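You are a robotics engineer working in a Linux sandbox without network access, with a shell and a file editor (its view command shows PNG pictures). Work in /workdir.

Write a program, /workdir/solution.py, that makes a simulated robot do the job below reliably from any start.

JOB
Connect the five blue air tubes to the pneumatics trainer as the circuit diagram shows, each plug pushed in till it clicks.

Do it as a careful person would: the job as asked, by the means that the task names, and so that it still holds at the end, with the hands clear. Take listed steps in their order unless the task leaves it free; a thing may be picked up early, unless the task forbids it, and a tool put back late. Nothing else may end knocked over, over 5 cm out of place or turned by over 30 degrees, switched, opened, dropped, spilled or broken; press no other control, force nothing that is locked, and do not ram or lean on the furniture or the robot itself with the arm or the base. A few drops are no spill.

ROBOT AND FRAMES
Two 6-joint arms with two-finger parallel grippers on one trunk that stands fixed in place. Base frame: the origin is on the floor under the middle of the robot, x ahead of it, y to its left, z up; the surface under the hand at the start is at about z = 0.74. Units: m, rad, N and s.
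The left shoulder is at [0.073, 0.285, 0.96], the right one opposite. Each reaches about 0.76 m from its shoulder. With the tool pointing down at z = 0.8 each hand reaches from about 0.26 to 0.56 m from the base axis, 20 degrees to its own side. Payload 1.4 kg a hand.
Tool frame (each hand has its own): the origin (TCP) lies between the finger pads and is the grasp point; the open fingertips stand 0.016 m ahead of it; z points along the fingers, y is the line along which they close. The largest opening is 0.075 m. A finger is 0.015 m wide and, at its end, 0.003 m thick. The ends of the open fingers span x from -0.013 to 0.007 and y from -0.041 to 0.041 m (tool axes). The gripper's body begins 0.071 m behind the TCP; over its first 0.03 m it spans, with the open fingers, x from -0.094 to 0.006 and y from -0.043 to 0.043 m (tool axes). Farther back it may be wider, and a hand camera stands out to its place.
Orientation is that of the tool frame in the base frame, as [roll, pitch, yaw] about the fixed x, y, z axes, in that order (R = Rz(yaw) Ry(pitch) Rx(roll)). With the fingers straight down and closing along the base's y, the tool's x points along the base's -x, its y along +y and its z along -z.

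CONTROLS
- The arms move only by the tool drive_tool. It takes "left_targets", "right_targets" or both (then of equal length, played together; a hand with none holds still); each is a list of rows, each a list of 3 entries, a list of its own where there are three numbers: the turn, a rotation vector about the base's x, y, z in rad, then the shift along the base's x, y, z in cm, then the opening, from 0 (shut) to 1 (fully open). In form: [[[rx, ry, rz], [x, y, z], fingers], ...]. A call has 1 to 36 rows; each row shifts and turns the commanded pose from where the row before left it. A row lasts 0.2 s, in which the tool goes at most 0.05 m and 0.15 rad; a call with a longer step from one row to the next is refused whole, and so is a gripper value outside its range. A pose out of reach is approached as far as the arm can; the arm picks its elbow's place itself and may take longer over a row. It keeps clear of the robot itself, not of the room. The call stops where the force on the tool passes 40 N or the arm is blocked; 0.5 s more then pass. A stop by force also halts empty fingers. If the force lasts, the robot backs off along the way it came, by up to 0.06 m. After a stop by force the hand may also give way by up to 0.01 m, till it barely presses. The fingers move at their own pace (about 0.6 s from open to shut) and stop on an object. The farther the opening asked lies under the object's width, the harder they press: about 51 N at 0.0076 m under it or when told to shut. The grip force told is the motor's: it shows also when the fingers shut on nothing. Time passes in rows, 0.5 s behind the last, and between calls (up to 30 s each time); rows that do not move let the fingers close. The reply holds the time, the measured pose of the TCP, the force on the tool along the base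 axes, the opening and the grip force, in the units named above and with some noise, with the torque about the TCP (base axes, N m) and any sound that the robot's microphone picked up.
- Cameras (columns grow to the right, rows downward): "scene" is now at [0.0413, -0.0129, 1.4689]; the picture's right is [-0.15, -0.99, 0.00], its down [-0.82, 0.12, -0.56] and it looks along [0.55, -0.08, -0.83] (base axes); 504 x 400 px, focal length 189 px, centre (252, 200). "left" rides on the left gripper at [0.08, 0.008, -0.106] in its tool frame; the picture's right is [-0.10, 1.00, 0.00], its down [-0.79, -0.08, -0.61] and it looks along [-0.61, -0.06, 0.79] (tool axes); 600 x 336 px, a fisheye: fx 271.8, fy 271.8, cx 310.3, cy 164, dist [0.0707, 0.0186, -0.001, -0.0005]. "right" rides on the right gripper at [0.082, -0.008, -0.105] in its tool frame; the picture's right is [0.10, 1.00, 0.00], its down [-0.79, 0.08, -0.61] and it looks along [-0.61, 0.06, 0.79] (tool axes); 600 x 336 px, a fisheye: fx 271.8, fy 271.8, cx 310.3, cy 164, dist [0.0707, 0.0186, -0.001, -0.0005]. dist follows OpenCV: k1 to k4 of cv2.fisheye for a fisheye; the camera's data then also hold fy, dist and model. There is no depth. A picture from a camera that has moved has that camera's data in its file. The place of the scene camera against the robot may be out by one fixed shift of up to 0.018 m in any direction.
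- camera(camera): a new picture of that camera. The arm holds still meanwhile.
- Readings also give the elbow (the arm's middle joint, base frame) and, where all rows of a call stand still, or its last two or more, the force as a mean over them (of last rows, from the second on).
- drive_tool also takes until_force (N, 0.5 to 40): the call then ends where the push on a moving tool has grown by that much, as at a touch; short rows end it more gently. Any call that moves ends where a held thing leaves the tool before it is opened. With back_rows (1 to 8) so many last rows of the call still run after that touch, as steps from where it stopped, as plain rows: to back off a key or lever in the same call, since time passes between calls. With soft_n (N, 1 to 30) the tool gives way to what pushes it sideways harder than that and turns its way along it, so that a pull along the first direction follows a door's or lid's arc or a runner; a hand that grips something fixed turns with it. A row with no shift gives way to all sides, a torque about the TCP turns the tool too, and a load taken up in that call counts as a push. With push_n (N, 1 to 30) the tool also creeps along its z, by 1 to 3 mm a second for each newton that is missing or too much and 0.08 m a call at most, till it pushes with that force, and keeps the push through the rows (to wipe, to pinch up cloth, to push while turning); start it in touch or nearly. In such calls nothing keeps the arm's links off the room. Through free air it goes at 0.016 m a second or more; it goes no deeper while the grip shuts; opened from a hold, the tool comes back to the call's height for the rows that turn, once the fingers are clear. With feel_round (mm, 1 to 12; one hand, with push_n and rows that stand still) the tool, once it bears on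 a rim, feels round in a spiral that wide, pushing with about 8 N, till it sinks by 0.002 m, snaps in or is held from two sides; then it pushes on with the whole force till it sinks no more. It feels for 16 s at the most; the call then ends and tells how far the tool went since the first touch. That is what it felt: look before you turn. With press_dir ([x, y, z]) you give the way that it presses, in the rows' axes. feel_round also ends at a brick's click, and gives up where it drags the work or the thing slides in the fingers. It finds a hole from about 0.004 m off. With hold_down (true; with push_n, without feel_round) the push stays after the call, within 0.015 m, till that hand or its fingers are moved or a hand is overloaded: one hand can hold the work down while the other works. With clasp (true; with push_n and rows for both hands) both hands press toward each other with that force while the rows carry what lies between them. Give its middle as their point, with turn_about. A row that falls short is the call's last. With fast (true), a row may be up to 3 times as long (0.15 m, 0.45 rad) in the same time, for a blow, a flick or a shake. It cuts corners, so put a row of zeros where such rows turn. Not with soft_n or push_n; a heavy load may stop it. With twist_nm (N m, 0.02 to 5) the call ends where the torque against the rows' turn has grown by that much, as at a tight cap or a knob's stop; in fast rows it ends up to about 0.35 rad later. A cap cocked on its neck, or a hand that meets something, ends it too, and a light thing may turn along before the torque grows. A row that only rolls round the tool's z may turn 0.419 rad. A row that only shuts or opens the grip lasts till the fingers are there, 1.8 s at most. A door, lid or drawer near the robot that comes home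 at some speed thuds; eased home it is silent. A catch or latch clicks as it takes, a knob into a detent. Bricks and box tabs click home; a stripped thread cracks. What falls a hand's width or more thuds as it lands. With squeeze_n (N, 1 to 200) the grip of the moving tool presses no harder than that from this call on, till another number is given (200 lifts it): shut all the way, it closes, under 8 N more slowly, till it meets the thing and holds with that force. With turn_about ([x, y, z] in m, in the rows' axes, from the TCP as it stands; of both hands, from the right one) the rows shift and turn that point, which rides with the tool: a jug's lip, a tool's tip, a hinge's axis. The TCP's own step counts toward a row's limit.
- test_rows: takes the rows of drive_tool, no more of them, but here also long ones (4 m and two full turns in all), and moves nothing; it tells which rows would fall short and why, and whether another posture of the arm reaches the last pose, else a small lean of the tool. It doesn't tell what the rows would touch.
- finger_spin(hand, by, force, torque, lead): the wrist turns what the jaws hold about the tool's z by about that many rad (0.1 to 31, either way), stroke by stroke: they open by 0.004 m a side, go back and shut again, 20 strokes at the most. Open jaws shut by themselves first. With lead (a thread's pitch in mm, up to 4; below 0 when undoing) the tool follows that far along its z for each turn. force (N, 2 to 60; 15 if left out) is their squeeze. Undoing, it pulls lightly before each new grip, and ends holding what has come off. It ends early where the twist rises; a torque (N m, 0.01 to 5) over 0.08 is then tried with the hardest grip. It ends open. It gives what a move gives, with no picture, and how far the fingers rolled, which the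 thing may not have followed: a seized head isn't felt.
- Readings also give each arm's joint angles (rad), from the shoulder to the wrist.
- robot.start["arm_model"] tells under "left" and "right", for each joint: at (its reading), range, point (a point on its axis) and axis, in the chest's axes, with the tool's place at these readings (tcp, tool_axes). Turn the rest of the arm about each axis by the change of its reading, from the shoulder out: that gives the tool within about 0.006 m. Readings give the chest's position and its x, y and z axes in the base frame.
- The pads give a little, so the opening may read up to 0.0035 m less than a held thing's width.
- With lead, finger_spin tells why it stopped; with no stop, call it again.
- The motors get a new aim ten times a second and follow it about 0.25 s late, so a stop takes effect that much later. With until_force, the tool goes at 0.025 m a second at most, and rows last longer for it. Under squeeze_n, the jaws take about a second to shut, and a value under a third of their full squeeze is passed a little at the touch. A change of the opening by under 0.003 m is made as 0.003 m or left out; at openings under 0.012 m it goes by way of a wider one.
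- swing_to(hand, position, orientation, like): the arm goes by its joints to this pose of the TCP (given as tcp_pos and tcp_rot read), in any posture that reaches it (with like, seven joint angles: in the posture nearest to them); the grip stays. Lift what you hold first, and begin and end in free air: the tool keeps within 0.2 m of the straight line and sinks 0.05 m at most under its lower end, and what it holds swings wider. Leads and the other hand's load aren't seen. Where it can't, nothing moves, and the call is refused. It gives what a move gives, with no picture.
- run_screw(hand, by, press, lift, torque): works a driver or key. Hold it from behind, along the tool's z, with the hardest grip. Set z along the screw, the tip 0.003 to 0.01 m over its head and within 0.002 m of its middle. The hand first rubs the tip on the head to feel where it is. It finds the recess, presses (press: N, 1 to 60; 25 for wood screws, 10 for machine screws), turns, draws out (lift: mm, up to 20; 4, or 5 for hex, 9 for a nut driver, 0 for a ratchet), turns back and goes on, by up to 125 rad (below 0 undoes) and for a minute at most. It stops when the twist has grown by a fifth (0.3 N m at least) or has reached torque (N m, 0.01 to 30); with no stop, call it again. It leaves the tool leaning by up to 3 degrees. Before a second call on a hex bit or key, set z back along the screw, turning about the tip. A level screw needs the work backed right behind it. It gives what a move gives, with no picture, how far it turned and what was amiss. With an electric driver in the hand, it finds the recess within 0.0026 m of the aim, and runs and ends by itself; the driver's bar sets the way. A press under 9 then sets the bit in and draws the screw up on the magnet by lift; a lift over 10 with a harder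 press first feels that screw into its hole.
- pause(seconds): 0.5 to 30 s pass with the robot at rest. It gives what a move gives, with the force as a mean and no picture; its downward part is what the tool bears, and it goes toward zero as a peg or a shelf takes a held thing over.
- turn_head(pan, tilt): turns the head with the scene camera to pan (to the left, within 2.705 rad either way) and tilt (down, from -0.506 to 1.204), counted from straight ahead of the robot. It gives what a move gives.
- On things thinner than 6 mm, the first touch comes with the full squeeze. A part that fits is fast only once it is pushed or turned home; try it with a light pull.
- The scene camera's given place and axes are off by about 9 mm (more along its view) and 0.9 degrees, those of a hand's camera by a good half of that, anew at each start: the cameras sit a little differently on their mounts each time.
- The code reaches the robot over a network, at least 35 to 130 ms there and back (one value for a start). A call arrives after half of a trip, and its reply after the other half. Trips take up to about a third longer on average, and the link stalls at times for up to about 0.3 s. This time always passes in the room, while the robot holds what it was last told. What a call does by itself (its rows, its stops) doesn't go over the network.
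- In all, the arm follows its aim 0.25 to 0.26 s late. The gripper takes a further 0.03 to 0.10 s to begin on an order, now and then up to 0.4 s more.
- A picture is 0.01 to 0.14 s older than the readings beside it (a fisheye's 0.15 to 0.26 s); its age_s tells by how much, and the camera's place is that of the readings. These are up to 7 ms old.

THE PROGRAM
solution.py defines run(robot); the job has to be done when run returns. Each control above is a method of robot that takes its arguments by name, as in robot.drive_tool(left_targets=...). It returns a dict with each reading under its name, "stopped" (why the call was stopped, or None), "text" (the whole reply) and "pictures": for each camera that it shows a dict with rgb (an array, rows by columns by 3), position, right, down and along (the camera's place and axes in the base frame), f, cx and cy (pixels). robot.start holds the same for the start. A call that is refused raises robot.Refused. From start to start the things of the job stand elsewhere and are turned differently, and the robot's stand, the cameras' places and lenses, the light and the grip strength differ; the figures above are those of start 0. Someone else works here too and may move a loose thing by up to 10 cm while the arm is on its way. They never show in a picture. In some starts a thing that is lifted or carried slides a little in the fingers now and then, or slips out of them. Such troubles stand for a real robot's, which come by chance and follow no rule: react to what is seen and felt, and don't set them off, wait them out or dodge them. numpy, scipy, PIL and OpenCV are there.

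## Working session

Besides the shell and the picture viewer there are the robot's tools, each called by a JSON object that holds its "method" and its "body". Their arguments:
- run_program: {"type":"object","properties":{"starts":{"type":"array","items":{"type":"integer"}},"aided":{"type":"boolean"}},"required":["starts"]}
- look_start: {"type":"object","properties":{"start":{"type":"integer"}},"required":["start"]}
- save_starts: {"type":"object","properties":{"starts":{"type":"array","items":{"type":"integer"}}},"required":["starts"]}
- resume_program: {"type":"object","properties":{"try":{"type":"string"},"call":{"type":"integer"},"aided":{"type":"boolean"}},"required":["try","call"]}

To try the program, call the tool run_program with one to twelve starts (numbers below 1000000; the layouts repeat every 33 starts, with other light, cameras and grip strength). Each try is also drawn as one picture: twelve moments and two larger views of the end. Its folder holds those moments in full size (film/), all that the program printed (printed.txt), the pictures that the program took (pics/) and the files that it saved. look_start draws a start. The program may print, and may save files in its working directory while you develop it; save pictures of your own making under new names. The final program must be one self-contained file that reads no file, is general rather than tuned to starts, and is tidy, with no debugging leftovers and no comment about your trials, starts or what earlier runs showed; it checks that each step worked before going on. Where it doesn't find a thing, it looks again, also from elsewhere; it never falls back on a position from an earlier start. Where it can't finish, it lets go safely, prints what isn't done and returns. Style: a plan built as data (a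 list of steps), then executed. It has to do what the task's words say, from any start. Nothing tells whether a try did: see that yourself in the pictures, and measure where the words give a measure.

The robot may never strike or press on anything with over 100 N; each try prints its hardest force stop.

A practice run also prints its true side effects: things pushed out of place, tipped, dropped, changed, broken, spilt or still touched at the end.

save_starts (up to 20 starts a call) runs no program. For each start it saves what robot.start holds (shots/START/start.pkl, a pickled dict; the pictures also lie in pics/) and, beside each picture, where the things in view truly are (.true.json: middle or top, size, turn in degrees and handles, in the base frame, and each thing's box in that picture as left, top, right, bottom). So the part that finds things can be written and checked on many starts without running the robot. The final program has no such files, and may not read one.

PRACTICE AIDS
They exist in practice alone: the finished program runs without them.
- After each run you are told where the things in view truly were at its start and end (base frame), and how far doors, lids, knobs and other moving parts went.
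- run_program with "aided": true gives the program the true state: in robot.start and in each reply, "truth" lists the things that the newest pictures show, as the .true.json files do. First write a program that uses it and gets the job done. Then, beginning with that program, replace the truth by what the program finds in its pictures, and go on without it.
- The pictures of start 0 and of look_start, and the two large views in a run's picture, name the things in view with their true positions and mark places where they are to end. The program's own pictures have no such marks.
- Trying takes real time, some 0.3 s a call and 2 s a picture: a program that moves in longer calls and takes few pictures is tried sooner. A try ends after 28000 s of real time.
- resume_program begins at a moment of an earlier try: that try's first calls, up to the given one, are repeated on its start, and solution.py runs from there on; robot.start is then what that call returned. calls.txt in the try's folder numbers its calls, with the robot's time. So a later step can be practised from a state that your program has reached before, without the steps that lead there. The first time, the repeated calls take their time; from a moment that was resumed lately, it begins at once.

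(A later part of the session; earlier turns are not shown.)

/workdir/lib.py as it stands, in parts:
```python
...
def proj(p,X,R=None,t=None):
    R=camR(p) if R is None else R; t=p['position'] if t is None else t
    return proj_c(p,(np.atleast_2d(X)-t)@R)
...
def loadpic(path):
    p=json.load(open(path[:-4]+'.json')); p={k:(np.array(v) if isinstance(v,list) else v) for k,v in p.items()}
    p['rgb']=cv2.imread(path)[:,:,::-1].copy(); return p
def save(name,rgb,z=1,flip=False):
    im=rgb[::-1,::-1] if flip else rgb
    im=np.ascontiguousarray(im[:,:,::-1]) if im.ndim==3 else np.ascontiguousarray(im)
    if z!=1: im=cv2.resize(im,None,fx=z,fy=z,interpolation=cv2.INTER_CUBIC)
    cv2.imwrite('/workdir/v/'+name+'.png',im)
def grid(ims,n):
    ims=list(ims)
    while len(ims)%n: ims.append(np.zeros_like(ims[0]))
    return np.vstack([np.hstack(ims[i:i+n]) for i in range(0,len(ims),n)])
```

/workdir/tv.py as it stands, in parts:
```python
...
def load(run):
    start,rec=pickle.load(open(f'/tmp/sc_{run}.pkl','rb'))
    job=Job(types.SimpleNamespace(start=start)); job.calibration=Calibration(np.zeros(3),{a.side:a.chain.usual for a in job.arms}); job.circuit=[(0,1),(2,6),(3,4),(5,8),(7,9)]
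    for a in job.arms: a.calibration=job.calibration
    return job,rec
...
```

{"method": "run_program", "body": {"starts": [1100,1104,1108,1112,1116,1120,1124,1128,1132]}}

```text
start 1100: the program ran to its end; ended at 567 s after 448 calls; force stops 0; side effects: none; picture: runs/039_start1100/film.png
truly, at the start (base frame, m): blue air tube middle [0.339, 0.211, 0.744]; tube plug middle [0.4, 0.307, 0.746], turned -54.0 degrees; tube plug middle [0.449, 0.239, 0.746], turned -54.0 degrees; blue air tube middle [0.358, 0.094, 0.744]; tube plug middle [0.432, 0.181, 0.746], turned -62.0 degrees; tube plug middle [0.472, 0.107, 0.746], turned -62.0 degrees; blue air tube middle [0.342, -0.067, 0.744]; tube plug middle [0.399, 0.023, 0.746], turned -51.0 degrees; tube plug middle [0.414, 0.007, 0.746], turned -25.0 degrees; blue air tube middle [0.398, -0.194, 0.744]; tube plug middle [0.498, -0.144, 0.746], turned -86.0 degrees; tube plug middle [0.51, -0.232, 0.746], turned -89.0 degrees; blue air tube middle [0.34, -0.381, 0.744]; tube plug middle [0.412, -0.293, 0.746], turned -61.0 degrees; tube plug middle [0.453, -0.366, 0.746], turned -61.0 degrees
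truly, at the end (base frame, m): blue air tube middle [0.424, 0.265, 0.767]; tube plug middle [0.529, 0.305, 0.785], turned -90.0 degrees; tube plug middle [0.529, 0.225, 0.784], turned -89.0 degrees; blue air tube middle [0.425, 0.098, 0.765]; tube plug middle [0.529, 0.135, 0.785], turned -90.0 degrees; tube plug middle [0.529, 0.062, 0.785], turned -89.0 degrees; blue air tube middle [0.437, 0.065, 0.772]; tube plug middle [0.529, 0.179, 0.785], turned -89.0 degrees; tube plug middle [0.529, -0.052, 0.785], turned -92.0 degrees; blue air tube middle [0.43, -0.074, 0.769]; tube plug middle [0.529, 0.017, 0.785], turned -89.0 degrees; tube plug middle [0.529, -0.168, 0.785], turned -91.0 degrees; blue air tube middle [0.431, -0.194, 0.769]; tube plug middle [0.528, -0.098, 0.785], turned -88.0 degrees; tube plug middle [0.528, -0.292, 0.784], turned -91.0 degrees
All five tubes are connected.

start 1104: the program ran to its end; ended at 635 s after 489 calls; force stops 0; side effects: none; picture: runs/039_start1104/film.png
truly, at the start (base frame, m): blue air tube middle [0.355, 0.235, 0.744]; tube plug middle [0.41, 0.334, 0.746], turned -52.0 degrees; tube plug middle [0.466, 0.267, 0.746], turned -52.0 degrees; blue air tube middle [0.353, 0.188, 0.748]; tube plug middle [0.456, 0.139, 0.747], turned -137.0 degrees; tube plug middle [0.401, 0.088, 0.746], turned -132.0 degrees; blue air tube middle [0.399, 0.015, 0.744]; tube plug middle [0.496, 0.075, 0.746], turned -80.0 degrees; tube plug middle [0.51, -0.008, 0.746], turned -80.0 degrees; blue air tube middle [0.349, -0.172, 0.748]; tube plug middle [0.433, -0.093, 0.746], turned -68.0 degrees; tube plug middle [0.459, -0.164, 0.746], turned -63.0 degrees; blue air tube middle [0.357, -0.165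, 0.746]; tube plug middle [0.467, -0.144, 0.747], turned -100.0 degrees; tube plug middle [0.456, -0.222, 0.746], turned -99.0 degrees
truly, at the end (base frame, m): blue air tube middle [0.424, 0.266, 0.765]; tube plug middle [0.529, 0.305, 0.785], turned -90.0 degrees; tube plug middle [0.529, 0.225, 0.784], turned -90.0 degrees; blue air tube middle [0.425, 0.099, 0.763]; tube plug middle [0.529, 0.135, 0.784], turned -91.0 degrees; tube plug middle [0.529, 0.062, 0.784], turned -90.0 degrees; blue air tube middle [0.437, 0.065, 0.77]; tube plug middle [0.529, 0.179, 0.785], turned -88.0 degrees; tube plug middle [0.528, -0.052, 0.784], turned -92.0 degrees; blue air tube middle [0.431, -0.078, 0.767]; tube plug middle [0.529, 0.017, 0.785], turned -88.0 degrees; tube plug middle [0.529, -0.168, 0.784], turned -91.0 degrees; blue air tube middle [0.431, -0.195, 0.77]; tube plug middle [0.529, -0.098, 0.785], turned -89.0 degrees; tube plug middle [0.528, -0.292, 0.784], turned -92.0 degrees
All five tubes are connected.

start 1108: the program ran to its end; ended at 1168 s after 920 calls; force stops 0; side effects: none; picture: runs/039_start1108/film.png
truly, at the start (base frame, m): blue air tube middle [0.266, 0.042, 0.747]; tube plug middle [0.338, 0.129, 0.746], turned -59.0 degrees; tube plug middle [0.366, 0.077, 0.747], turned -47.0 degrees; blue air tube middle [0.286, -0.011, 0.745]; tube plug middle [0.413, -0.014, 0.746], turned -112.0 degrees; tube plug middle [0.33, -0.127, 0.747], turned -136.0 degrees; blue air tube middle [0.349, -0.113, 0.744]; tube plug middle [0.445, -0.048, 0.746], turned -77.0 degrees; tube plug middle [0.463, -0.142, 0.746], turned -83.0 degrees; blue air tube middle [0.264, -0.245, 0.748]; tube plug middle [0.307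, -0.148, 0.751], turned -46.0 degrees; tube plug middle [0.354, -0.178, 0.746], turned -34.0 degrees; blue air tube middle [0.252, -0.231, 0.745]; tube plug middle [0.351, -0.286, 0.747], turned -141.0 degrees; tube plug middle [0.285, -0.341, 0.746], turned -142.0 degrees; circuit diagram middle [0.652, -0.113, 0.873], turned -92.0 degrees
truly, at the end (base frame, m): blue air tube middle [0.374, 0.164, 0.768]; tube plug middle [0.479, 0.205, 0.785], turned -90.0 degrees; tube plug middle [0.479, 0.125, 0.785], turned -90.0 degrees; blue air tube middle [0.374, 0.001, 0.769]; tube plug middle [0.479, 0.035, 0.784], turned -91.0 degrees; tube plug middle [0.479, -0.038, 0.785], turned -90.0 degrees; blue air tube middle [0.386, -0.038, 0.773]; tube plug middle [0.478, 0.078, 0.785], turned -85.0 degrees; tube plug middle [0.478, -0.151, 0.785], turned -96.0 degrees; blue air tube middle [0.38, -0.176, 0.768]; tube plug middle [0.479, -0.083, 0.785], turned -89.0 degrees; tube plug middle [0.478, -0.268, 0.785], turned -92.0 degrees; blue air tube middle [0.383, -0.292, 0.764]; tube plug middle [0.479, -0.198, 0.785], turned -87.0 degrees; tube plug middle [0.478, -0.392, 0.785], turned -91.0 degrees
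While connecting yellow OUT to cylinder A: the right hand does not get where it should
While connecting yellow OUT to cylinder A: the right hand does not get where it should
While connecting yellow OUT to cylinder A: the plug does not go into yellow OUT
All five tubes are connected.

start 1112: the program ran to its end; ended at 640 s after 482 calls; force stops 0; side effects: none; picture: runs/039_start1112/film.png
truly, at the start (base frame, m): blue air tube middle [0.347, 0.309, 0.744]; tube plug middle [0.447, 0.365, 0.746], turned -83.0 degrees; tube plug middle [0.458, 0.281, 0.746], turned -83.0 degrees; blue air tube middle [0.401, 0.235, 0.744]; tube plug middle [0.523, 0.249, 0.746], turned -122.0 degrees; tube plug middle [0.478, 0.177, 0.746], turned -122.0 degrees; blue air tube middle [0.388, -0.026, 0.744]; tube plug middle [0.455, 0.067, 0.746], turned -57.0 degrees; tube plug middle [0.499, -0.004, 0.746], turned -57.0 degrees; blue air tube middle [0.358, -0.068, 0.746]; tube plug middle [0.458, -0.105, 0.747], turned -133.0 degrees; tube plug middle [0.432, -0.149, 0.746], turned -117.0 degrees; blue air tube middle [0.31, -0.278, 0.744]; tube plug middle [0.422, -0.254, 0.746], turned -99.0 degrees; tube plug middle [0.408, -0.337, 0.746], turned -99.0 degrees
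truly, at the end (base frame, m): blue air tube middle [0.424, 0.268, 0.769]; tube plug middle [0.529, 0.305, 0.785], turned -91.0 degrees; tube plug middle [0.529, 0.225, 0.785], turned -90.0 degrees; blue air tube middle [0.432, 0.069, 0.765]; tube plug middle [0.529, 0.135, 0.784], turned -92.0 degrees; tube plug middle [0.528, 0.063, 0.784], turned -92.0 degrees; blue air tube middle [0.438, 0.061, 0.767]; tube plug middle [0.529, 0.179, 0.784], turned -88.0 degrees; tube plug middle [0.528, -0.052, 0.784], turned -92.0 degrees; blue air tube middle [0.431, -0.075, 0.766]; tube plug middle [0.529, 0.017, 0.785], turned -89.0 degrees; tube plug middle [0.528, -0.168, 0.784], turned -90.0 degrees; blue air tube middle [0.432, -0.194, 0.767]; tube plug middle [0.529, -0.098, 0.784], turned -88.0 degrees; tube plug middle [0.528, -0.292, 0.784], turned -91.0 degrees
All five tubes are connected.

start 1116: the program ran to its end; ended at 868 s after 621 calls; force stops 0; side effects: none; picture: runs/039_start1116/film.png
truly, at the start (base frame, m): blue air tube middle [0.37, 0.444, 0.744]; tube plug middle [0.479, 0.478, 0.746], turned -94.0 degrees; tube plug middle [0.473, 0.394, 0.746], turned -94.0 degrees; blue air tube middle [0.299, 0.206, 0.744]; tube plug middle [0.392, 0.273, 0.746], turned -75.0 degrees; tube plug middle [0.413, 0.192, 0.746], turned -75.0 degrees; blue air tube middle [0.41, 0.225, 0.748]; tube plug middle [0.522, 0.222, 0.746], turned -113.0 degrees; tube plug middle [0.49, 0.145, 0.746], turned -113.0 degrees; blue air tube middle [0.328, 0.065, 0.744]; tube plug middle [0.431, 0.114, 0.746], turned -86.0 degrees; tube plug middle [0.437, 0.03, 0.746], turned -86.0 degrees; blue air tube middle [0.382, -0.226, 0.744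]; tube plug middle [0.495, -0.211, 0.746], turned -104.0 degrees; tube plug middle [0.475, -0.293, 0.746], turned -104.0 degrees; circuit diagram middle [0.718, 0.09, 0.873], turned -92.0 degrees
truly, at the end (base frame, m): blue air tube middle [0.425, 0.364, 0.766]; tube plug middle [0.529, 0.405, 0.784], turned -91.0 degrees; tube plug middle [0.529, 0.325, 0.785], turned -90.0 degrees; blue air tube middle [0.431, -0.094, 0.77]; tube plug middle [0.528, 0.002, 0.784], turned -88.0 degrees; tube plug middle [0.528, -0.192, 0.784], turned -91.0 degrees; blue air tube middle [0.426, 0.199, 0.765]; tube plug middle [0.528, 0.235, 0.784], turned -92.0 degrees; tube plug middle [0.529, 0.162, 0.784], turned -91.0 degrees; blue air tube middle [0.436, 0.164, 0.773]; tube plug middle [0.528, 0.278, 0.785], turned -85.0 degrees; tube plug middle [0.528, 0.048, 0.785], turned -94.0 degrees; blue air tube middle [0.429, 0.022, 0.771]; tube plug middle [0.528, 0.116, 0.785], turned -85.0 degrees; tube plug middle [0.528, -0.068, 0.785], turned -92.0 degrees; teal t-shirt middle [0.448, -0.691, 0.77], its own corners (two of the hem, then the upper outer ends) [[0.37, -0.67, 0.742], [0.437, -0.719, 0.744], [0.436, -0.776, 0.741], [0.393, -0.601, 0.741]], the middle of its top edge [0.546, -0.715, 0.749], 17% lying open
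While connecting green OUT to cylinder B: the tube is caught
All five tubes are connected.

start 1120: the program ran to its end; ended at 684 s after 535 calls; force stops 0; side effects: none; picture: runs/039_start1120/film.png
truly, at the start (base frame, m): blue air tube middle [0.318, 0.143, 0.746]; tube plug middle [0.42, 0.207, 0.746], turned -79.0 degrees; tube plug middle [0.428, 0.103, 0.747], turned -88.0 degrees; blue air tube middle [0.411, 0.112, 0.744]; tube plug middle [0.498, 0.183, 0.746], turned -73.0 degrees; tube plug middle [0.525, 0.112, 0.746], turned -69.0 degrees; blue air tube middle [0.392, 0.027, 0.744]; tube plug middle [0.51, 0.06, 0.746], turned -111.0 degrees; tube plug middle [0.48, -0.019, 0.746], turned -111.0 degrees; blue air tube middle [0.41, -0.135, 0.744]; tube plug middle [0.522, -0.161, 0.746], turned -125.0 degrees; tube plug middle [0.47, -0.235, 0.746], turned -128.0 degrees; blue air tube middle [0.369, -0.243, 0.745]; tube plug middle [0.471, -0.187, 0.747], turned -83.0 degrees; tube plug middle [0.477, -0.271, 0.746], turned -81.0 degrees
truly, at the end (base frame, m): blue air tube middle [0.424, 0.216, 0.768]; tube plug middle [0.529, 0.255, 0.785], turned -90.0 degrees; tube plug middle [0.529, 0.175, 0.785], turned -90.0 degrees; blue air tube middle [0.423, 0.055, 0.78]; tube plug middle [0.529, 0.085, 0.784], turned -91.0 degrees; tube plug middle [0.528, 0.013, 0.786], turned -92.0 degrees; blue air tube middle [0.456, 0.0, 0.794]; tube plug middle [0.529, 0.129, 0.785], turned -87.0 degrees; tube plug middle [0.528, -0.103, 0.784], turned -89.0 degrees; blue air tube middle [0.431, -0.127, 0.766]; tube plug middle [0.528, -0.034, 0.785], turned -87.0 degrees; tube plug middle [0.528, -0.218, 0.784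], turned -92.0 degrees; blue air tube middle [0.431, -0.244, 0.768]; tube plug middle [0.529, -0.148, 0.785], turned -88.0 degrees; tube plug middle [0.528, -0.342, 0.784], turned -91.0 degrees
All five tubes are connected.

start 1124: the program ran to its end; ended at 547 s after 436 calls; force stops 0; side effects: none; picture: runs/039_start1124/film.png
truly, at the start (base frame, m): blue air tube middle [0.369, 0.197, 0.744]; tube plug middle [0.475, 0.238, 0.746], turned -91.0 degrees; tube plug middle [0.474, 0.154, 0.746], turned -90.0 degrees; blue air tube middle [0.268, 0.055, 0.743]; tube plug middle [0.372, 0.103, 0.746], turned -87.0 degrees; tube plug middle [0.377, 0.019, 0.746], turned -87.0 degrees; blue air tube middle [0.411, -0.042, 0.744]; tube plug middle [0.514, 0.009, 0.746], turned -85.0 degrees; tube plug middle [0.521, -0.075, 0.746], turned -85.0 degrees; blue air tube middle [0.313, -0.139, 0.744]; tube plug middle [0.418, -0.095, 0.746], turned -89.0 degrees; tube plug middle [0.42, -0.179, 0.746], turned -89.0 degrees; blue air tube middle [0.281, -0.28, 0.743]; tube plug middle [0.389, -0.243, 0.746], turned -93.0 degrees; tube plug middle [0.385, -0.327, 0.746], turned -93.0 degrees; teal t-shirt middle [0.448, -0.791, 0.77], its own corners (two of the hem, then the upper outer ends) [[0.37, -0.77, 0.742], [0.437, -0.819, 0.744], [0.436, -0.876, 0.741], [0.393, -0.701, 0.741]], the middle of its top edge [0.546, -0.815, 0.749], 17% lying open
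truly, at the end (base frame, m): blue air tube middle [0.424, 0.265, 0.767]; tube plug middle [0.529, 0.305, 0.785], turned -90.0 degrees; tube plug middle [0.529, 0.225, 0.785], turned -90.0 degrees; blue air tube middle [0.425, 0.098, 0.765]; tube plug middle [0.529, 0.135, 0.785], turned -90.0 degrees; tube plug middle [0.529, 0.062, 0.785], turned -90.0 degrees; blue air tube middle [0.437, 0.064, 0.772]; tube plug middle [0.529, 0.179, 0.785], turned -87.0 degrees; tube plug middle [0.528, -0.052, 0.784], turned -92.0 degrees; blue air tube middle [0.43, -0.074, 0.77]; tube plug middle [0.529, 0.017, 0.785], turned -89.0 degrees; tube plug middle [0.528, -0.168, 0.784], turned -91.0 degrees; blue air tube middle [0.431, -0.194, 0.769]; tube plug middle [0.529, -0.098, 0.785], turned -89.0 degrees; tube plug middle [0.528, -0.292, 0.785], turned -91.0 degrees
All five tubes are connected.

start 1128: the program ran to its end; ended at 627 s after 498 calls; force stops 0; side effects: none; picture: runs/039_start1128/film.png
truly, at the start (base frame, m): blue air tube middle [0.318, 0.327, 0.744]; tube plug middle [0.429, 0.357, 0.746], turned -96.0 degrees; tube plug middle [0.419, 0.273, 0.746], turned -96.0 degrees; blue air tube middle [0.375, 0.234, 0.744]; tube plug middle [0.493, 0.255, 0.746], turned -109.0 degrees; tube plug middle [0.465, 0.176, 0.746], turned -109.0 degrees; blue air tube middle [0.377, 0.047, 0.744]; tube plug middle [0.489, 0.069, 0.746], turned -100.0 degrees; tube plug middle [0.474, -0.013, 0.746], turned -100.0 degrees; blue air tube middle [0.365, -0.137, 0.744]; tube plug middle [0.463, -0.079, 0.746], turned -80.0 degrees; tube plug middle [0.477, -0.159, 0.746], turned -81.0 degrees; blue air tube middle [0.288, -0.184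, 0.746]; tube plug middle [0.365, -0.251, 0.747], turned -151.0 degrees; tube plug middle [0.354, -0.266, 0.746], turned -122.0 degrees
truly, at the end (base frame, m): blue air tube middle [0.424, 0.316, 0.766]; tube plug middle [0.529, 0.355, 0.785], turned -90.0 degrees; tube plug middle [0.529, 0.275, 0.784], turned -90.0 degrees; blue air tube middle [0.426, 0.133, 0.763]; tube plug middle [0.529, 0.185, 0.784], turned -91.0 degrees; tube plug middle [0.528, 0.113, 0.784], turned -90.0 degrees; blue air tube middle [0.437, 0.114, 0.77]; tube plug middle [0.528, 0.229, 0.785], turned -87.0 degrees; tube plug middle [0.528, -0.002, 0.784], turned -92.0 degrees; blue air tube middle [0.43, -0.025, 0.768]; tube plug middle [0.528, 0.067, 0.784], turned -88.0 degrees; tube plug middle [0.529, -0.118, 0.784], turned -91.0 degrees; blue air tube middle [0.431, -0.144, 0.769]; tube plug middle [0.529, -0.048, 0.785], turned -89.0 degrees; tube plug middle [0.529, -0.242, 0.784], turned -91.0 degrees; teal t-shirt middle [0.448, -0.74, 0.77], its own corners (two of the hem, then the upper outer ends) [[0.371, -0.719, 0.742], [0.437, -0.769, 0.744], [0.436, -0.826, 0.741], [0.393, -0.651, 0.741]], the middle of its top edge [0.547, -0.765, 0.749], 17% lying open
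All five tubes are connected.

start 1132: the program ran to its end; ended at 966 s after 719 calls; force stops 0; side effects: none; picture: runs/039_start1132/film.png
truly, at the start (base frame, m): blue air tube middle [0.401, 0.287, 0.744]; tube plug middle [0.515, 0.29, 0.746], turned -110.0 degrees; tube plug middle [0.487, 0.211, 0.746], turned -110.0 degrees; blue air tube middle [0.389, -0.003, 0.744]; tube plug middle [0.461, 0.086, 0.746], turned -61.0 degrees; tube plug middle [0.502, 0.013, 0.746], turned -60.0 degrees; blue air tube middle [0.384, -0.116, 0.744]; tube plug middle [0.49, -0.08, 0.746], turned -90.0 degrees; tube plug middle [0.49, -0.164, 0.746], turned -90.0 degrees; blue air tube middle [0.301, -0.196, 0.744]; tube plug middle [0.412, -0.168, 0.746], turned -98.0 degrees; tube plug middle [0.401, -0.252, 0.746], turned -98.0 degrees; blue air tube middle [0.396, -0.323, 0.744]; tube plug middle [0.503, -0.283, 0.746], turned -91.0 degrees; tube plug middle [0.501, -0.367, 0.746], turned -91.0 degrees
truly, at the end (base frame, m): blue air tube middle [0.424, 0.166, 0.766]; tube plug middle [0.529, 0.205, 0.784], turned -90.0 degrees; tube plug middle [0.529, 0.125, 0.784], turned -90.0 degrees; blue air tube middle [0.425, 0.002, 0.765]; tube plug middle [0.529, 0.035, 0.785], turned -91.0 degrees; tube plug middle [0.528, -0.037, 0.785], turned -92.0 degrees; blue air tube middle [0.431, -0.167, 0.767]; tube plug middle [0.528, -0.083, 0.784], turned -89.0 degrees; tube plug middle [0.528, -0.267, 0.785], turned -93.0 degrees; blue air tube middle [0.436, -0.036, 0.768]; tube plug middle [0.528, 0.079, 0.785], turned -86.0 degrees; tube plug middle [0.526, -0.151, 0.784], turned -94.0 degrees; blue air tube middle [0.431,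 -0.295, 0.77]; tube plug middle [0.528, -0.198, 0.784], turned -89.0 degrees; tube plug middle [0.528, -0.392, 0.784], turned -92.0 degrees
While connecting valve 2 to green IN: the tube is caught
While connecting valve 2 to green IN: the tube is caught
While connecting valve 2 to green IN: the tube is caught
While connecting valve 2 to green IN: the tube is caught
All five tubes are connected.
```

View /workdir/runs/039_start1132/film.png

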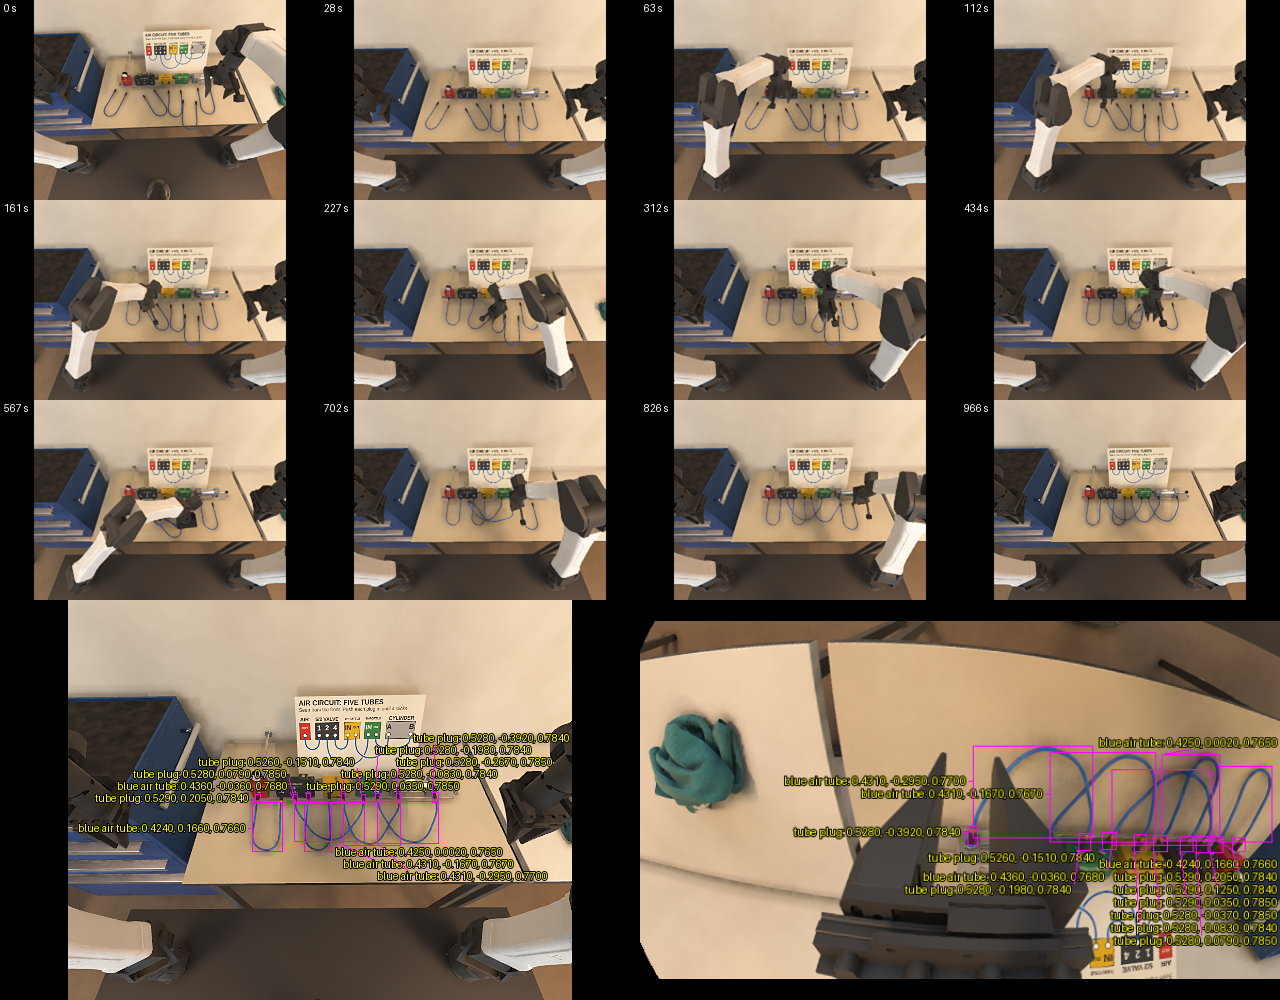

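```bash
cd /workdir; cat runs/039_start1132/printed.txt; ls runs/039_start1132/film; ls runs/039_start1132/pics | grep png | sort -n | tr '\n' ' '; echo
```

```text
While connecting valve 2 to green IN: the tube is caught
While connecting valve 2 to green IN: the tube is caught
While connecting valve 2 to green IN: the tube is caught
While connecting valve 2 to green IN: the tube is caught
All five tubes are connected.
00_0s.png
01_28s.png
02_63s.png
03_112s.png
04_161s.png
05_227s.png
06_312s.png
07_434s.png
08_567s.png
09_702s.png
10_826s.png
11_966s.png
000_left.png 000_right.png 000_scene.png 006_scene.png 008_left.png 011_left.png 013_left.png 016_left.png 018_left.png 020_left.png 023_left.png 028_right.png 031_right.png 033_right.png 036_right.png 038_right.png 041_right.png 043_right.png 049_left.png 051_left.png 053_left.png 056_left.png 059_left.png 074_left.png 080_left.png 097_left.png 099_left.png 101_left.png 104_left.png 107_left.png 120_left.png 126_left.png 137_left.png 140_left.png 142_left.png 144_left.png 147_left.png 160_left.png 165_left.png 184_right.png 186_right.png 188_right.png 190_right.png 193_right.png 208_right.png 210_right.png 212_right.png 214_right.png 217_right.png 231_right.png 233_right.png 235_right.png 237_right.png 239_right.png 252_right.png 258_right.png 270_right.png 273_right.png 275_right.png 277_right.png 279_right.png 293_right.png 298_right.png 313_right.png 315_right.png 317_right.png 320_right.png 322_right.png 340_right.png 342_right.png 344_right.png 346_right.png 349_right.png 366_right.png 369_right.png 371_right.png 373_right.png 375_right.png 393_right.png 395_right.png 397_right.png 399_right.png 402_right.png 415_right.png 417_right.png 419_right.png 421_right.png 424_right.png 443_right.png 445_right.png 447_right.png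 450_right.png 453_left.png 455_left.png 457_left.png 471_right.png 473_right.png 475_right.png 477_right.png 480_left.png 482_left.png 485_left.png 502_left.png 507_left.png 521_right.png 523_right.png 525_right.png 527_right.png 529_right.png 546_right.png 548_right.png 550_right.png 552_right.png 554_right.png 571_right.png 576_right.png 590_right.png 592_right.png 594_right.png 596_right.png 599_right.png 613_right.png 615_right.png 617_right.png 619_right.png 621_right.png 636_right.png 641_right.png 655_right.png 657_right.png 659_right.png 661_right.png 664_right.png 676_right.png 681_right.png 693_right.png 695_right.png 697_right.png 699_right.png 702_right.png 715_right.png 717_right.png 719_right.png 721_right.png 723_right.png 736_right.png 742_right.png 759_right.png 761_right.png 763_right.png 765_right.png 768_left.png 770_left.png 772_left.png 774_left.png 
```

```bash
cd /workdir && export OMP_NUM_THREADS=1 OPENBLAS_NUM_THREADS=1; python3 - <<'EOF'
import lib,cv2,numpy as np
ims=[]
for n in ['507_left','521_right','523_right','546_right','590_right','613_right','655_right','693_right','715_right','759_right','761_right','765_right']:
    p=lib.loadpic(f'runs/039_start1132/pics/{n}.png')
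    u,v=lib.proj(p,np.array([0.53,-0.153,0.785]))[0].round().astype(int)
    im=cv2.copyMakeBorder(p['rgb'],300,300,300,300,0)[v+300-50:v+300+50,u+300-75:u+300+75]
    im=np.ascontiguousarray(cv2.resize(im,(450,300),interpolation=cv2.INTER_CUBIC)[::-1,::-1]); cv2.putText(im,n,(5,20),0,0.6,(255,255,0),2); ims.append(im)
lib.save('a',lib.grid(ims,4))
EOF
grep -n "def has_come_out" -A22 src/2_plugs.py; grep -n "def seat_of" -A6 src/2_plugs.py
python3 - <<'EOF'
import pickle,glob,numpy as np,collections
C=collections.Counter()
for f in sorted(glob.glob('/workdir/runs/0[23]*/log.pkl')):
    log,ex=pickle.load(open(f,'rb'))
    if ex.get('extra') is None: continue
    face=round(ex['extra'][0]/0.05-0.8)*0.05+0.04
    for i,(n,k,r) in enumerate(log):
        if n=='camera' and r.get('truth'):
            for t in r['truth']:
                if t['name']=='tube plug' and abs(t['centre'][2]-0.785)<0.002 and t['centre'][0]-face>-0.02:
                    d=round((t['centre'][0]-face)*1e3,1); C[d]+=1
                    if d<-12.6: print(f.split('/')[3],i,t['centre'],t['yaw'])
print(sorted(C.items()))
EOF
```

```text
155:def has_come_out(shots, seat):
156-    """Whether the pictures show the seat empty, or its plug standing out."""
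157-    offsets = np.array(list(itertools.product(np.arange(-0.012, 0.0031, 0.0005), np.arange(-2, 3) * 0.001, [0])))
158-    candidates = np.c_[apply(seat.frame, offsets), np.tile([seat.yaw, 0], (len(offsets), 1))]
159-    scores = plug_scores(shots, candidates, 2.0) @ [0.3, 0.4, 0.3]
160-    views = sum(shot.sample(shot.layers, seat.at(COLLAR))[SEEN] for shot in shots)
161-    if views > 1.5 and (scores.max() < 0.35 or offsets[scores.argmax(), 0] < -0.003): debug("SEAT", seat.centre[1], -offsets[scores.argmax()] * 1e3, scores.max(), views)
162-    return views > 1.5 and (scores.max() < 0.16 or (scores.max() > 0.45 and offsets[scores.argmax(), 0] < -0.0045))
163-
164-
165-def find_plugs(shots, table, known=()):
166-    """All plugs on or a little over the table, found by their brass collars."""
167-    table_z, guesses = table[2, 3], []
168-    heights, yaws = (grid.ravel() for grid in np.meshgrid(
169-        table_z + np.array([0.006, 0.011, 0.017, 0.024, 0.032, 0.042]), np.radians(np.arange(0, 360, 12))))
170-    for shot in shots:
171-        origin = shot.frame[:3, 3]
172-        brass, blue = (blurred(shot.layers[..., colour] * shot.layers[..., SEEN], 2) for colour in (BRASS, BLUE))
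173-        near_blue = cv2.dilate(blue, np.ones((25, 25), np.uint8)) > 0.25
174-        for ray in shot.rays(peaks(brass - blurred(brass, 6), (brass > 0.2) & near_blue, 9)[:40]):
175-            collars = origin + np.outer((heights + 0.003 - origin[2]) / min(ray[2], -0.05), ray)
176-            if -0.42 < apply(inverse(table), collars[0])[0] < 0.08:
177-                candidates = np.column_stack([collars + 0.017 * direction(yaws) - 0.003 * Z_AXIS, yaws, 0 * yaws])
150:def seat_of(calibration, port):
151-    """A plug as it sits in a port."""
152-    return Plug(apply(calibration.trainer, PORTS[port] + SEATED * X_AXIS), calibration.values[3], 0.0)
153-
154-
155-def has_come_out(shots, seat):
156-    """Whether the pictures show the seat empty, or its plug standing out."""
023_start25 518 [0.527, -0.117, 0.784] -94.0
023_start25 520 [0.527, -0.117, 0.784] -94.0
023_start25 522 [0.527, -0.117, 0.784] -94.0
023_start25 524 [0.527, -0.117, 0.784] -94.0
023_start25 526 [0.527, -0.117, 0.784] -94.0
023_start25 542 [0.527, -0.117, 0.784] -94.0
023_start25 544 [0.527, -0.117, 0.784] -94.0
023_start25 546 [0.527, -0.117, 0.784] -94.0
023_start25 548 [0.527, -0.117, 0.784] -94.0
023_start25 550 [0.527, -0.117, 0.784] -94.0
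023_start25 613 [0.527, -0.116, 0.785] -96.0
023_start25 618 [0.527, -0.116, 0.785] -96.0
023_start25 632 [0.527, -0.116, 0.785] -97.0
023_start25 634 [0.527, -0.116, 0.785] -97.0
023_start25 636 [0.527, -0.116, 0.785] -97.0
023_start25 638 [0.527, -0.116, 0.785] -97.0
023_start25 640 [0.527, -0.116, 0.785] -97.0
023_start25 662 [0.527, -0.116, 0.785] -97.0
023_start25 667 [0.527, -0.116, 0.785] -97.0
023_start25 696 [0.527, -0.116, 0.785] -97.0
023_start25 701 [0.527, -0.116, 0.785] -97.0
023_start25 734 [0.527, -0.116, 0.784] -97.0
023_start25 739 [0.527, -0.116, 0.784] -97.0
023_start25 770 [0.527, -0.117, 0.784] -93.0
023_start25 772 [0.527, -0.117, 0.784] -93.0
023_start25 774 [0.527, -0.117, 0.784] -93.0
023_start25 776 [0.527, -0.117, 0.784] -93.0
023_start25 778 [0.527, -0.117, 0.784] -93.0
023_start25 799 [0.527, -0.117, 0.784] -93.0
023_start25 804 [0.527, -0.117, 0.784] -93.0
023_start25 837 [0.527, -0.116, 0.784] -96.0
023_start25 842 [0.527, -0.116, 0.784] -96.0
023_start25 877 [0.527, -0.116, 0.784] -97.0
023_start25 882 [0.527, -0.116, 0.784] -97.0
023_start25 919 [0.527, -0.116, 0.784] -97.0
023_start25 921 [0.527, -0.116, 0.784] -97.0
023_start25 923 [0.527, -0.116, 0.784] -97.0
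023_start25 925 [0.527, -0.116, 0.784] -97.0
023_start25 927 [0.527, -0.116, 0.784] -97.0
023_start25 947 [0.527, -0.116, 0.784] -97.0
023_start25 951 [0.527, -0.116, 0.784] -97.0
023_start25 985 [0.527, -0.116, 0.784] -97.0
023_start25 989 [0.527, -0.116, 0.784] -97.0
023_start25 1003 [0.527, -0.116, 0.784] -97.0
023_start25 1005 [0.527, -0.116, 0.784] -97.0
023_start25 1007 [0.527, -0.116, 0.784] -97.0
023_start25 1009 [0.527, -0.116, 0.784] -97.0
023_start25 1011 [0.527, -0.116, 0.784] -97.0
023_start25 1023 [0.527, -0.116, 0.784] -97.0
023_start25 1028 [0.527, -0.116, 0.784] -97.0
023_start25 1041 [0.527, -0.116, 0.784] -97.0
023_start25 1043 [0.527, -0.116, 0.784] -97.0
023_start25 1045 [0.527, -0.116, 0.784] -97.0
023_start25 1047 [0.527, -0.116, 0.784] -97.0
023_start25 1050 [0.527, -0.116, 0.784] -97.0
023_start25 1052 [0.527, -0.116, 0.784] -97.0
023_start25 1054 [0.527, -0.116, 0.784] -97.0
023_start25 1056 [0.527, -0.116, 0.784] -97.0
023_start25 1058 [0.527, -0.116, 0.784] -97.0
024_start19 268 [0.477, -0.392, 0.786] -84.0
024_start19 270 [0.477, -0.392, 0.786] -84.0
024_start19 272 [0.477, -0.392, 0.786] -84.0
024_start19 274 [0.477, -0.392, 0.786] -84.0
024_start19 276 [0.477, -0.392, 0.786] -84.0
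024_start19 296 [0.477, -0.393, 0.785] -87.0
024_start19 298 [0.477, -0.393, 0.785] -87.0
024_start19 300 [0.477, -0.393, 0.785] -87.0
024_start19 302 [0.477, -0.393, 0.785] -87.0
024_start19 304 [0.477, -0.393, 0.785] -87.0
024_start19 323 [0.477, -0.392, 0.786] -85.0
024_start19 325 [0.477, -0.392, 0.786] -85.0
024_start19 327 [0.477, -0.392, 0.786] -85.0
024_start19 329 [0.477, -0.392, 0.786] -85.0
024_start19 332 [0.477, -0.392, 0.786] -85.0
024_start19 334 [0.477, -0.392, 0.786] -85.0
024_start19 336 [0.477, -0.392, 0.786] -85.0
024_start19 338 [0.477, -0.392, 0.786] -85.0
024_start19 341 [0.477, -0.392, 0.786] -85.0
029_start37 182 [0.477, 0.112, 0.785] -90.0
029_start37 184 [0.477, 0.112, 0.785] -90.0
029_start37 186 [0.477, 0.112, 0.785] -90.0
029_start37 188 [0.477, 0.112, 0.785] -90.0
029_start37 190 [0.477, 0.112, 0.785] -90.0
029_start37 202 [0.477, 0.112, 0.785] -90.0
029_start37 207 [0.477, 0.112, 0.785] -90.0
029_start37 221 [0.477, 0.112, 0.785] -90.0
029_start37 223 [0.477, 0.112, 0.785] -90.0
029_start37 225 [0.477, 0.112, 0.785] -90.0
029_start37 227 [0.477, 0.112, 0.785] -90.0
029_start37 229 [0.477, 0.112, 0.785] -90.0
029_start37 231 [0.477, 0.112, 0.785] -90.0
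029_start37 233 [0.477, 0.112, 0.785] -90.0
029_start37 235 [0.477, 0.112, 0.785] -90.0
029_start37 237 [0.477, 0.112, 0.785] -90.0
029_start37 250 [0.477, 0.112, 0.785] -89.0
029_start37 252 [0.477, 0.112, 0.785] -89.0
029_start37 254 [0.477, 0.112, 0.785] -89.0
029_start37 256 [0.477, 0.112, 0.785] -89.0
029_start37 258 [0.477, 0.112, 0.785] -89.0
029_start37 271 [0.477, 0.113, 0.785] -93.0
029_start37 276 [0.477, 0.113, 0.785] -93.0
029_start37 289 [0.477, 0.113, 0.785] -93.0
029_start37 291 [0.477, 0.113, 0.785] -93.0
029_start37 293 [0.477, 0.113, 0.785] -93.0
029_start37 295 [0.477, 0.113, 0.785] -93.0
029_start37 298 [0.477, 0.113, 0.785] -93.0
029_start37 300 [0.477, 0.113, 0.785] -93.0
029_start37 302 [0.477, 0.113, 0.785] -93.0
029_start37 314 [0.477, 0.113, 0.785] -93.0
029_start37 319 [0.477, 0.113, 0.785] -93.0
029_start37 329 [0.477, 0.113, 0.785] -93.0
029_start37 331 [0.477, 0.113, 0.785] -93.0
029_start37 333 [0.477, 0.113, 0.785] -93.0
029_start37 335 [0.477, 0.113, 0.785] -93.0
029_start37 337 [0.477, 0.113, 0.785] -93.0
029_start37 352 [0.477, 0.113, 0.785] -93.0
029_start37 357 [0.477, 0.113, 0.785] -93.0
029_start37 367 [0.477, 0.113, 0.785] -93.0
029_start37 369 [0.477, 0.113, 0.785] -93.0
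029_start37 371 [0.477, 0.113, 0.785] -93.0
029_start37 373 [0.477, 0.113, 0.785] -93.0
029_start37 375 [0.477, 0.113, 0.785] -93.0
029_start37 390 [0.477, 0.113, 0.785] -93.0
029_start37 395 [0.477, 0.113, 0.785] -93.0
029_start37 409 [0.477, 0.113, 0.785] -93.0
029_start37 411 [0.477, 0.113, 0.785] -93.0
029_start37 413 [0.477, 0.113, 0.785] -93.0
029_start37 415 [0.477, 0.113, 0.785] -93.0
029_start37 417 [0.477, 0.113, 0.785] -93.0
029_start37 430 [0.477, 0.113, 0.785] -93.0
029_start37 435 [0.477, 0.113, 0.785] -93.0
029_start37 445 [0.477, 0.113, 0.785] -93.0
029_start37 447 [0.477, 0.113, 0.785] -93.0
029_start37 449 [0.477, 0.113, 0.785] -93.0
029_start37 451 [0.477, 0.113, 0.785] -93.0
029_start37 454 [0.477, 0.113, 0.785] -93.0
029_start37 456 [0.477, 0.113, 0.785] -93.0
029_start37 458 [0.477, 0.113, 0.785] -93.0
029_start37 460 [0.477, 0.113, 0.785] -93.0
029_start37 463 [0.477, 0.113, 0.785] -93.0
031_start111 81 [0.526, 0.305, 0.785] -90.0
031_start111 83 [0.526, 0.305, 0.785] -90.0
031_start111 85 [0.526, 0.305, 0.785] -90.0
031_start111 87 [0.526, 0.305, 0.785] -90.0
031_start111 89 [0.526, 0.305, 0.785] -90.0
034_start111 2 [0.526, 0.305, 0.785] -90.0
034_start111 4 [0.526, 0.305, 0.785] -90.0
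034_start111 6 [0.526, 0.305, 0.785] -90.0
034_start111 8 [0.526, 0.305, 0.785] -90.0
034_start111 10 [0.526, 0.305, 0.785] -90.0
[(-14.0, 10), (-13.0, 140), (-12.0, 4685), (-11.0, 16065)]
```

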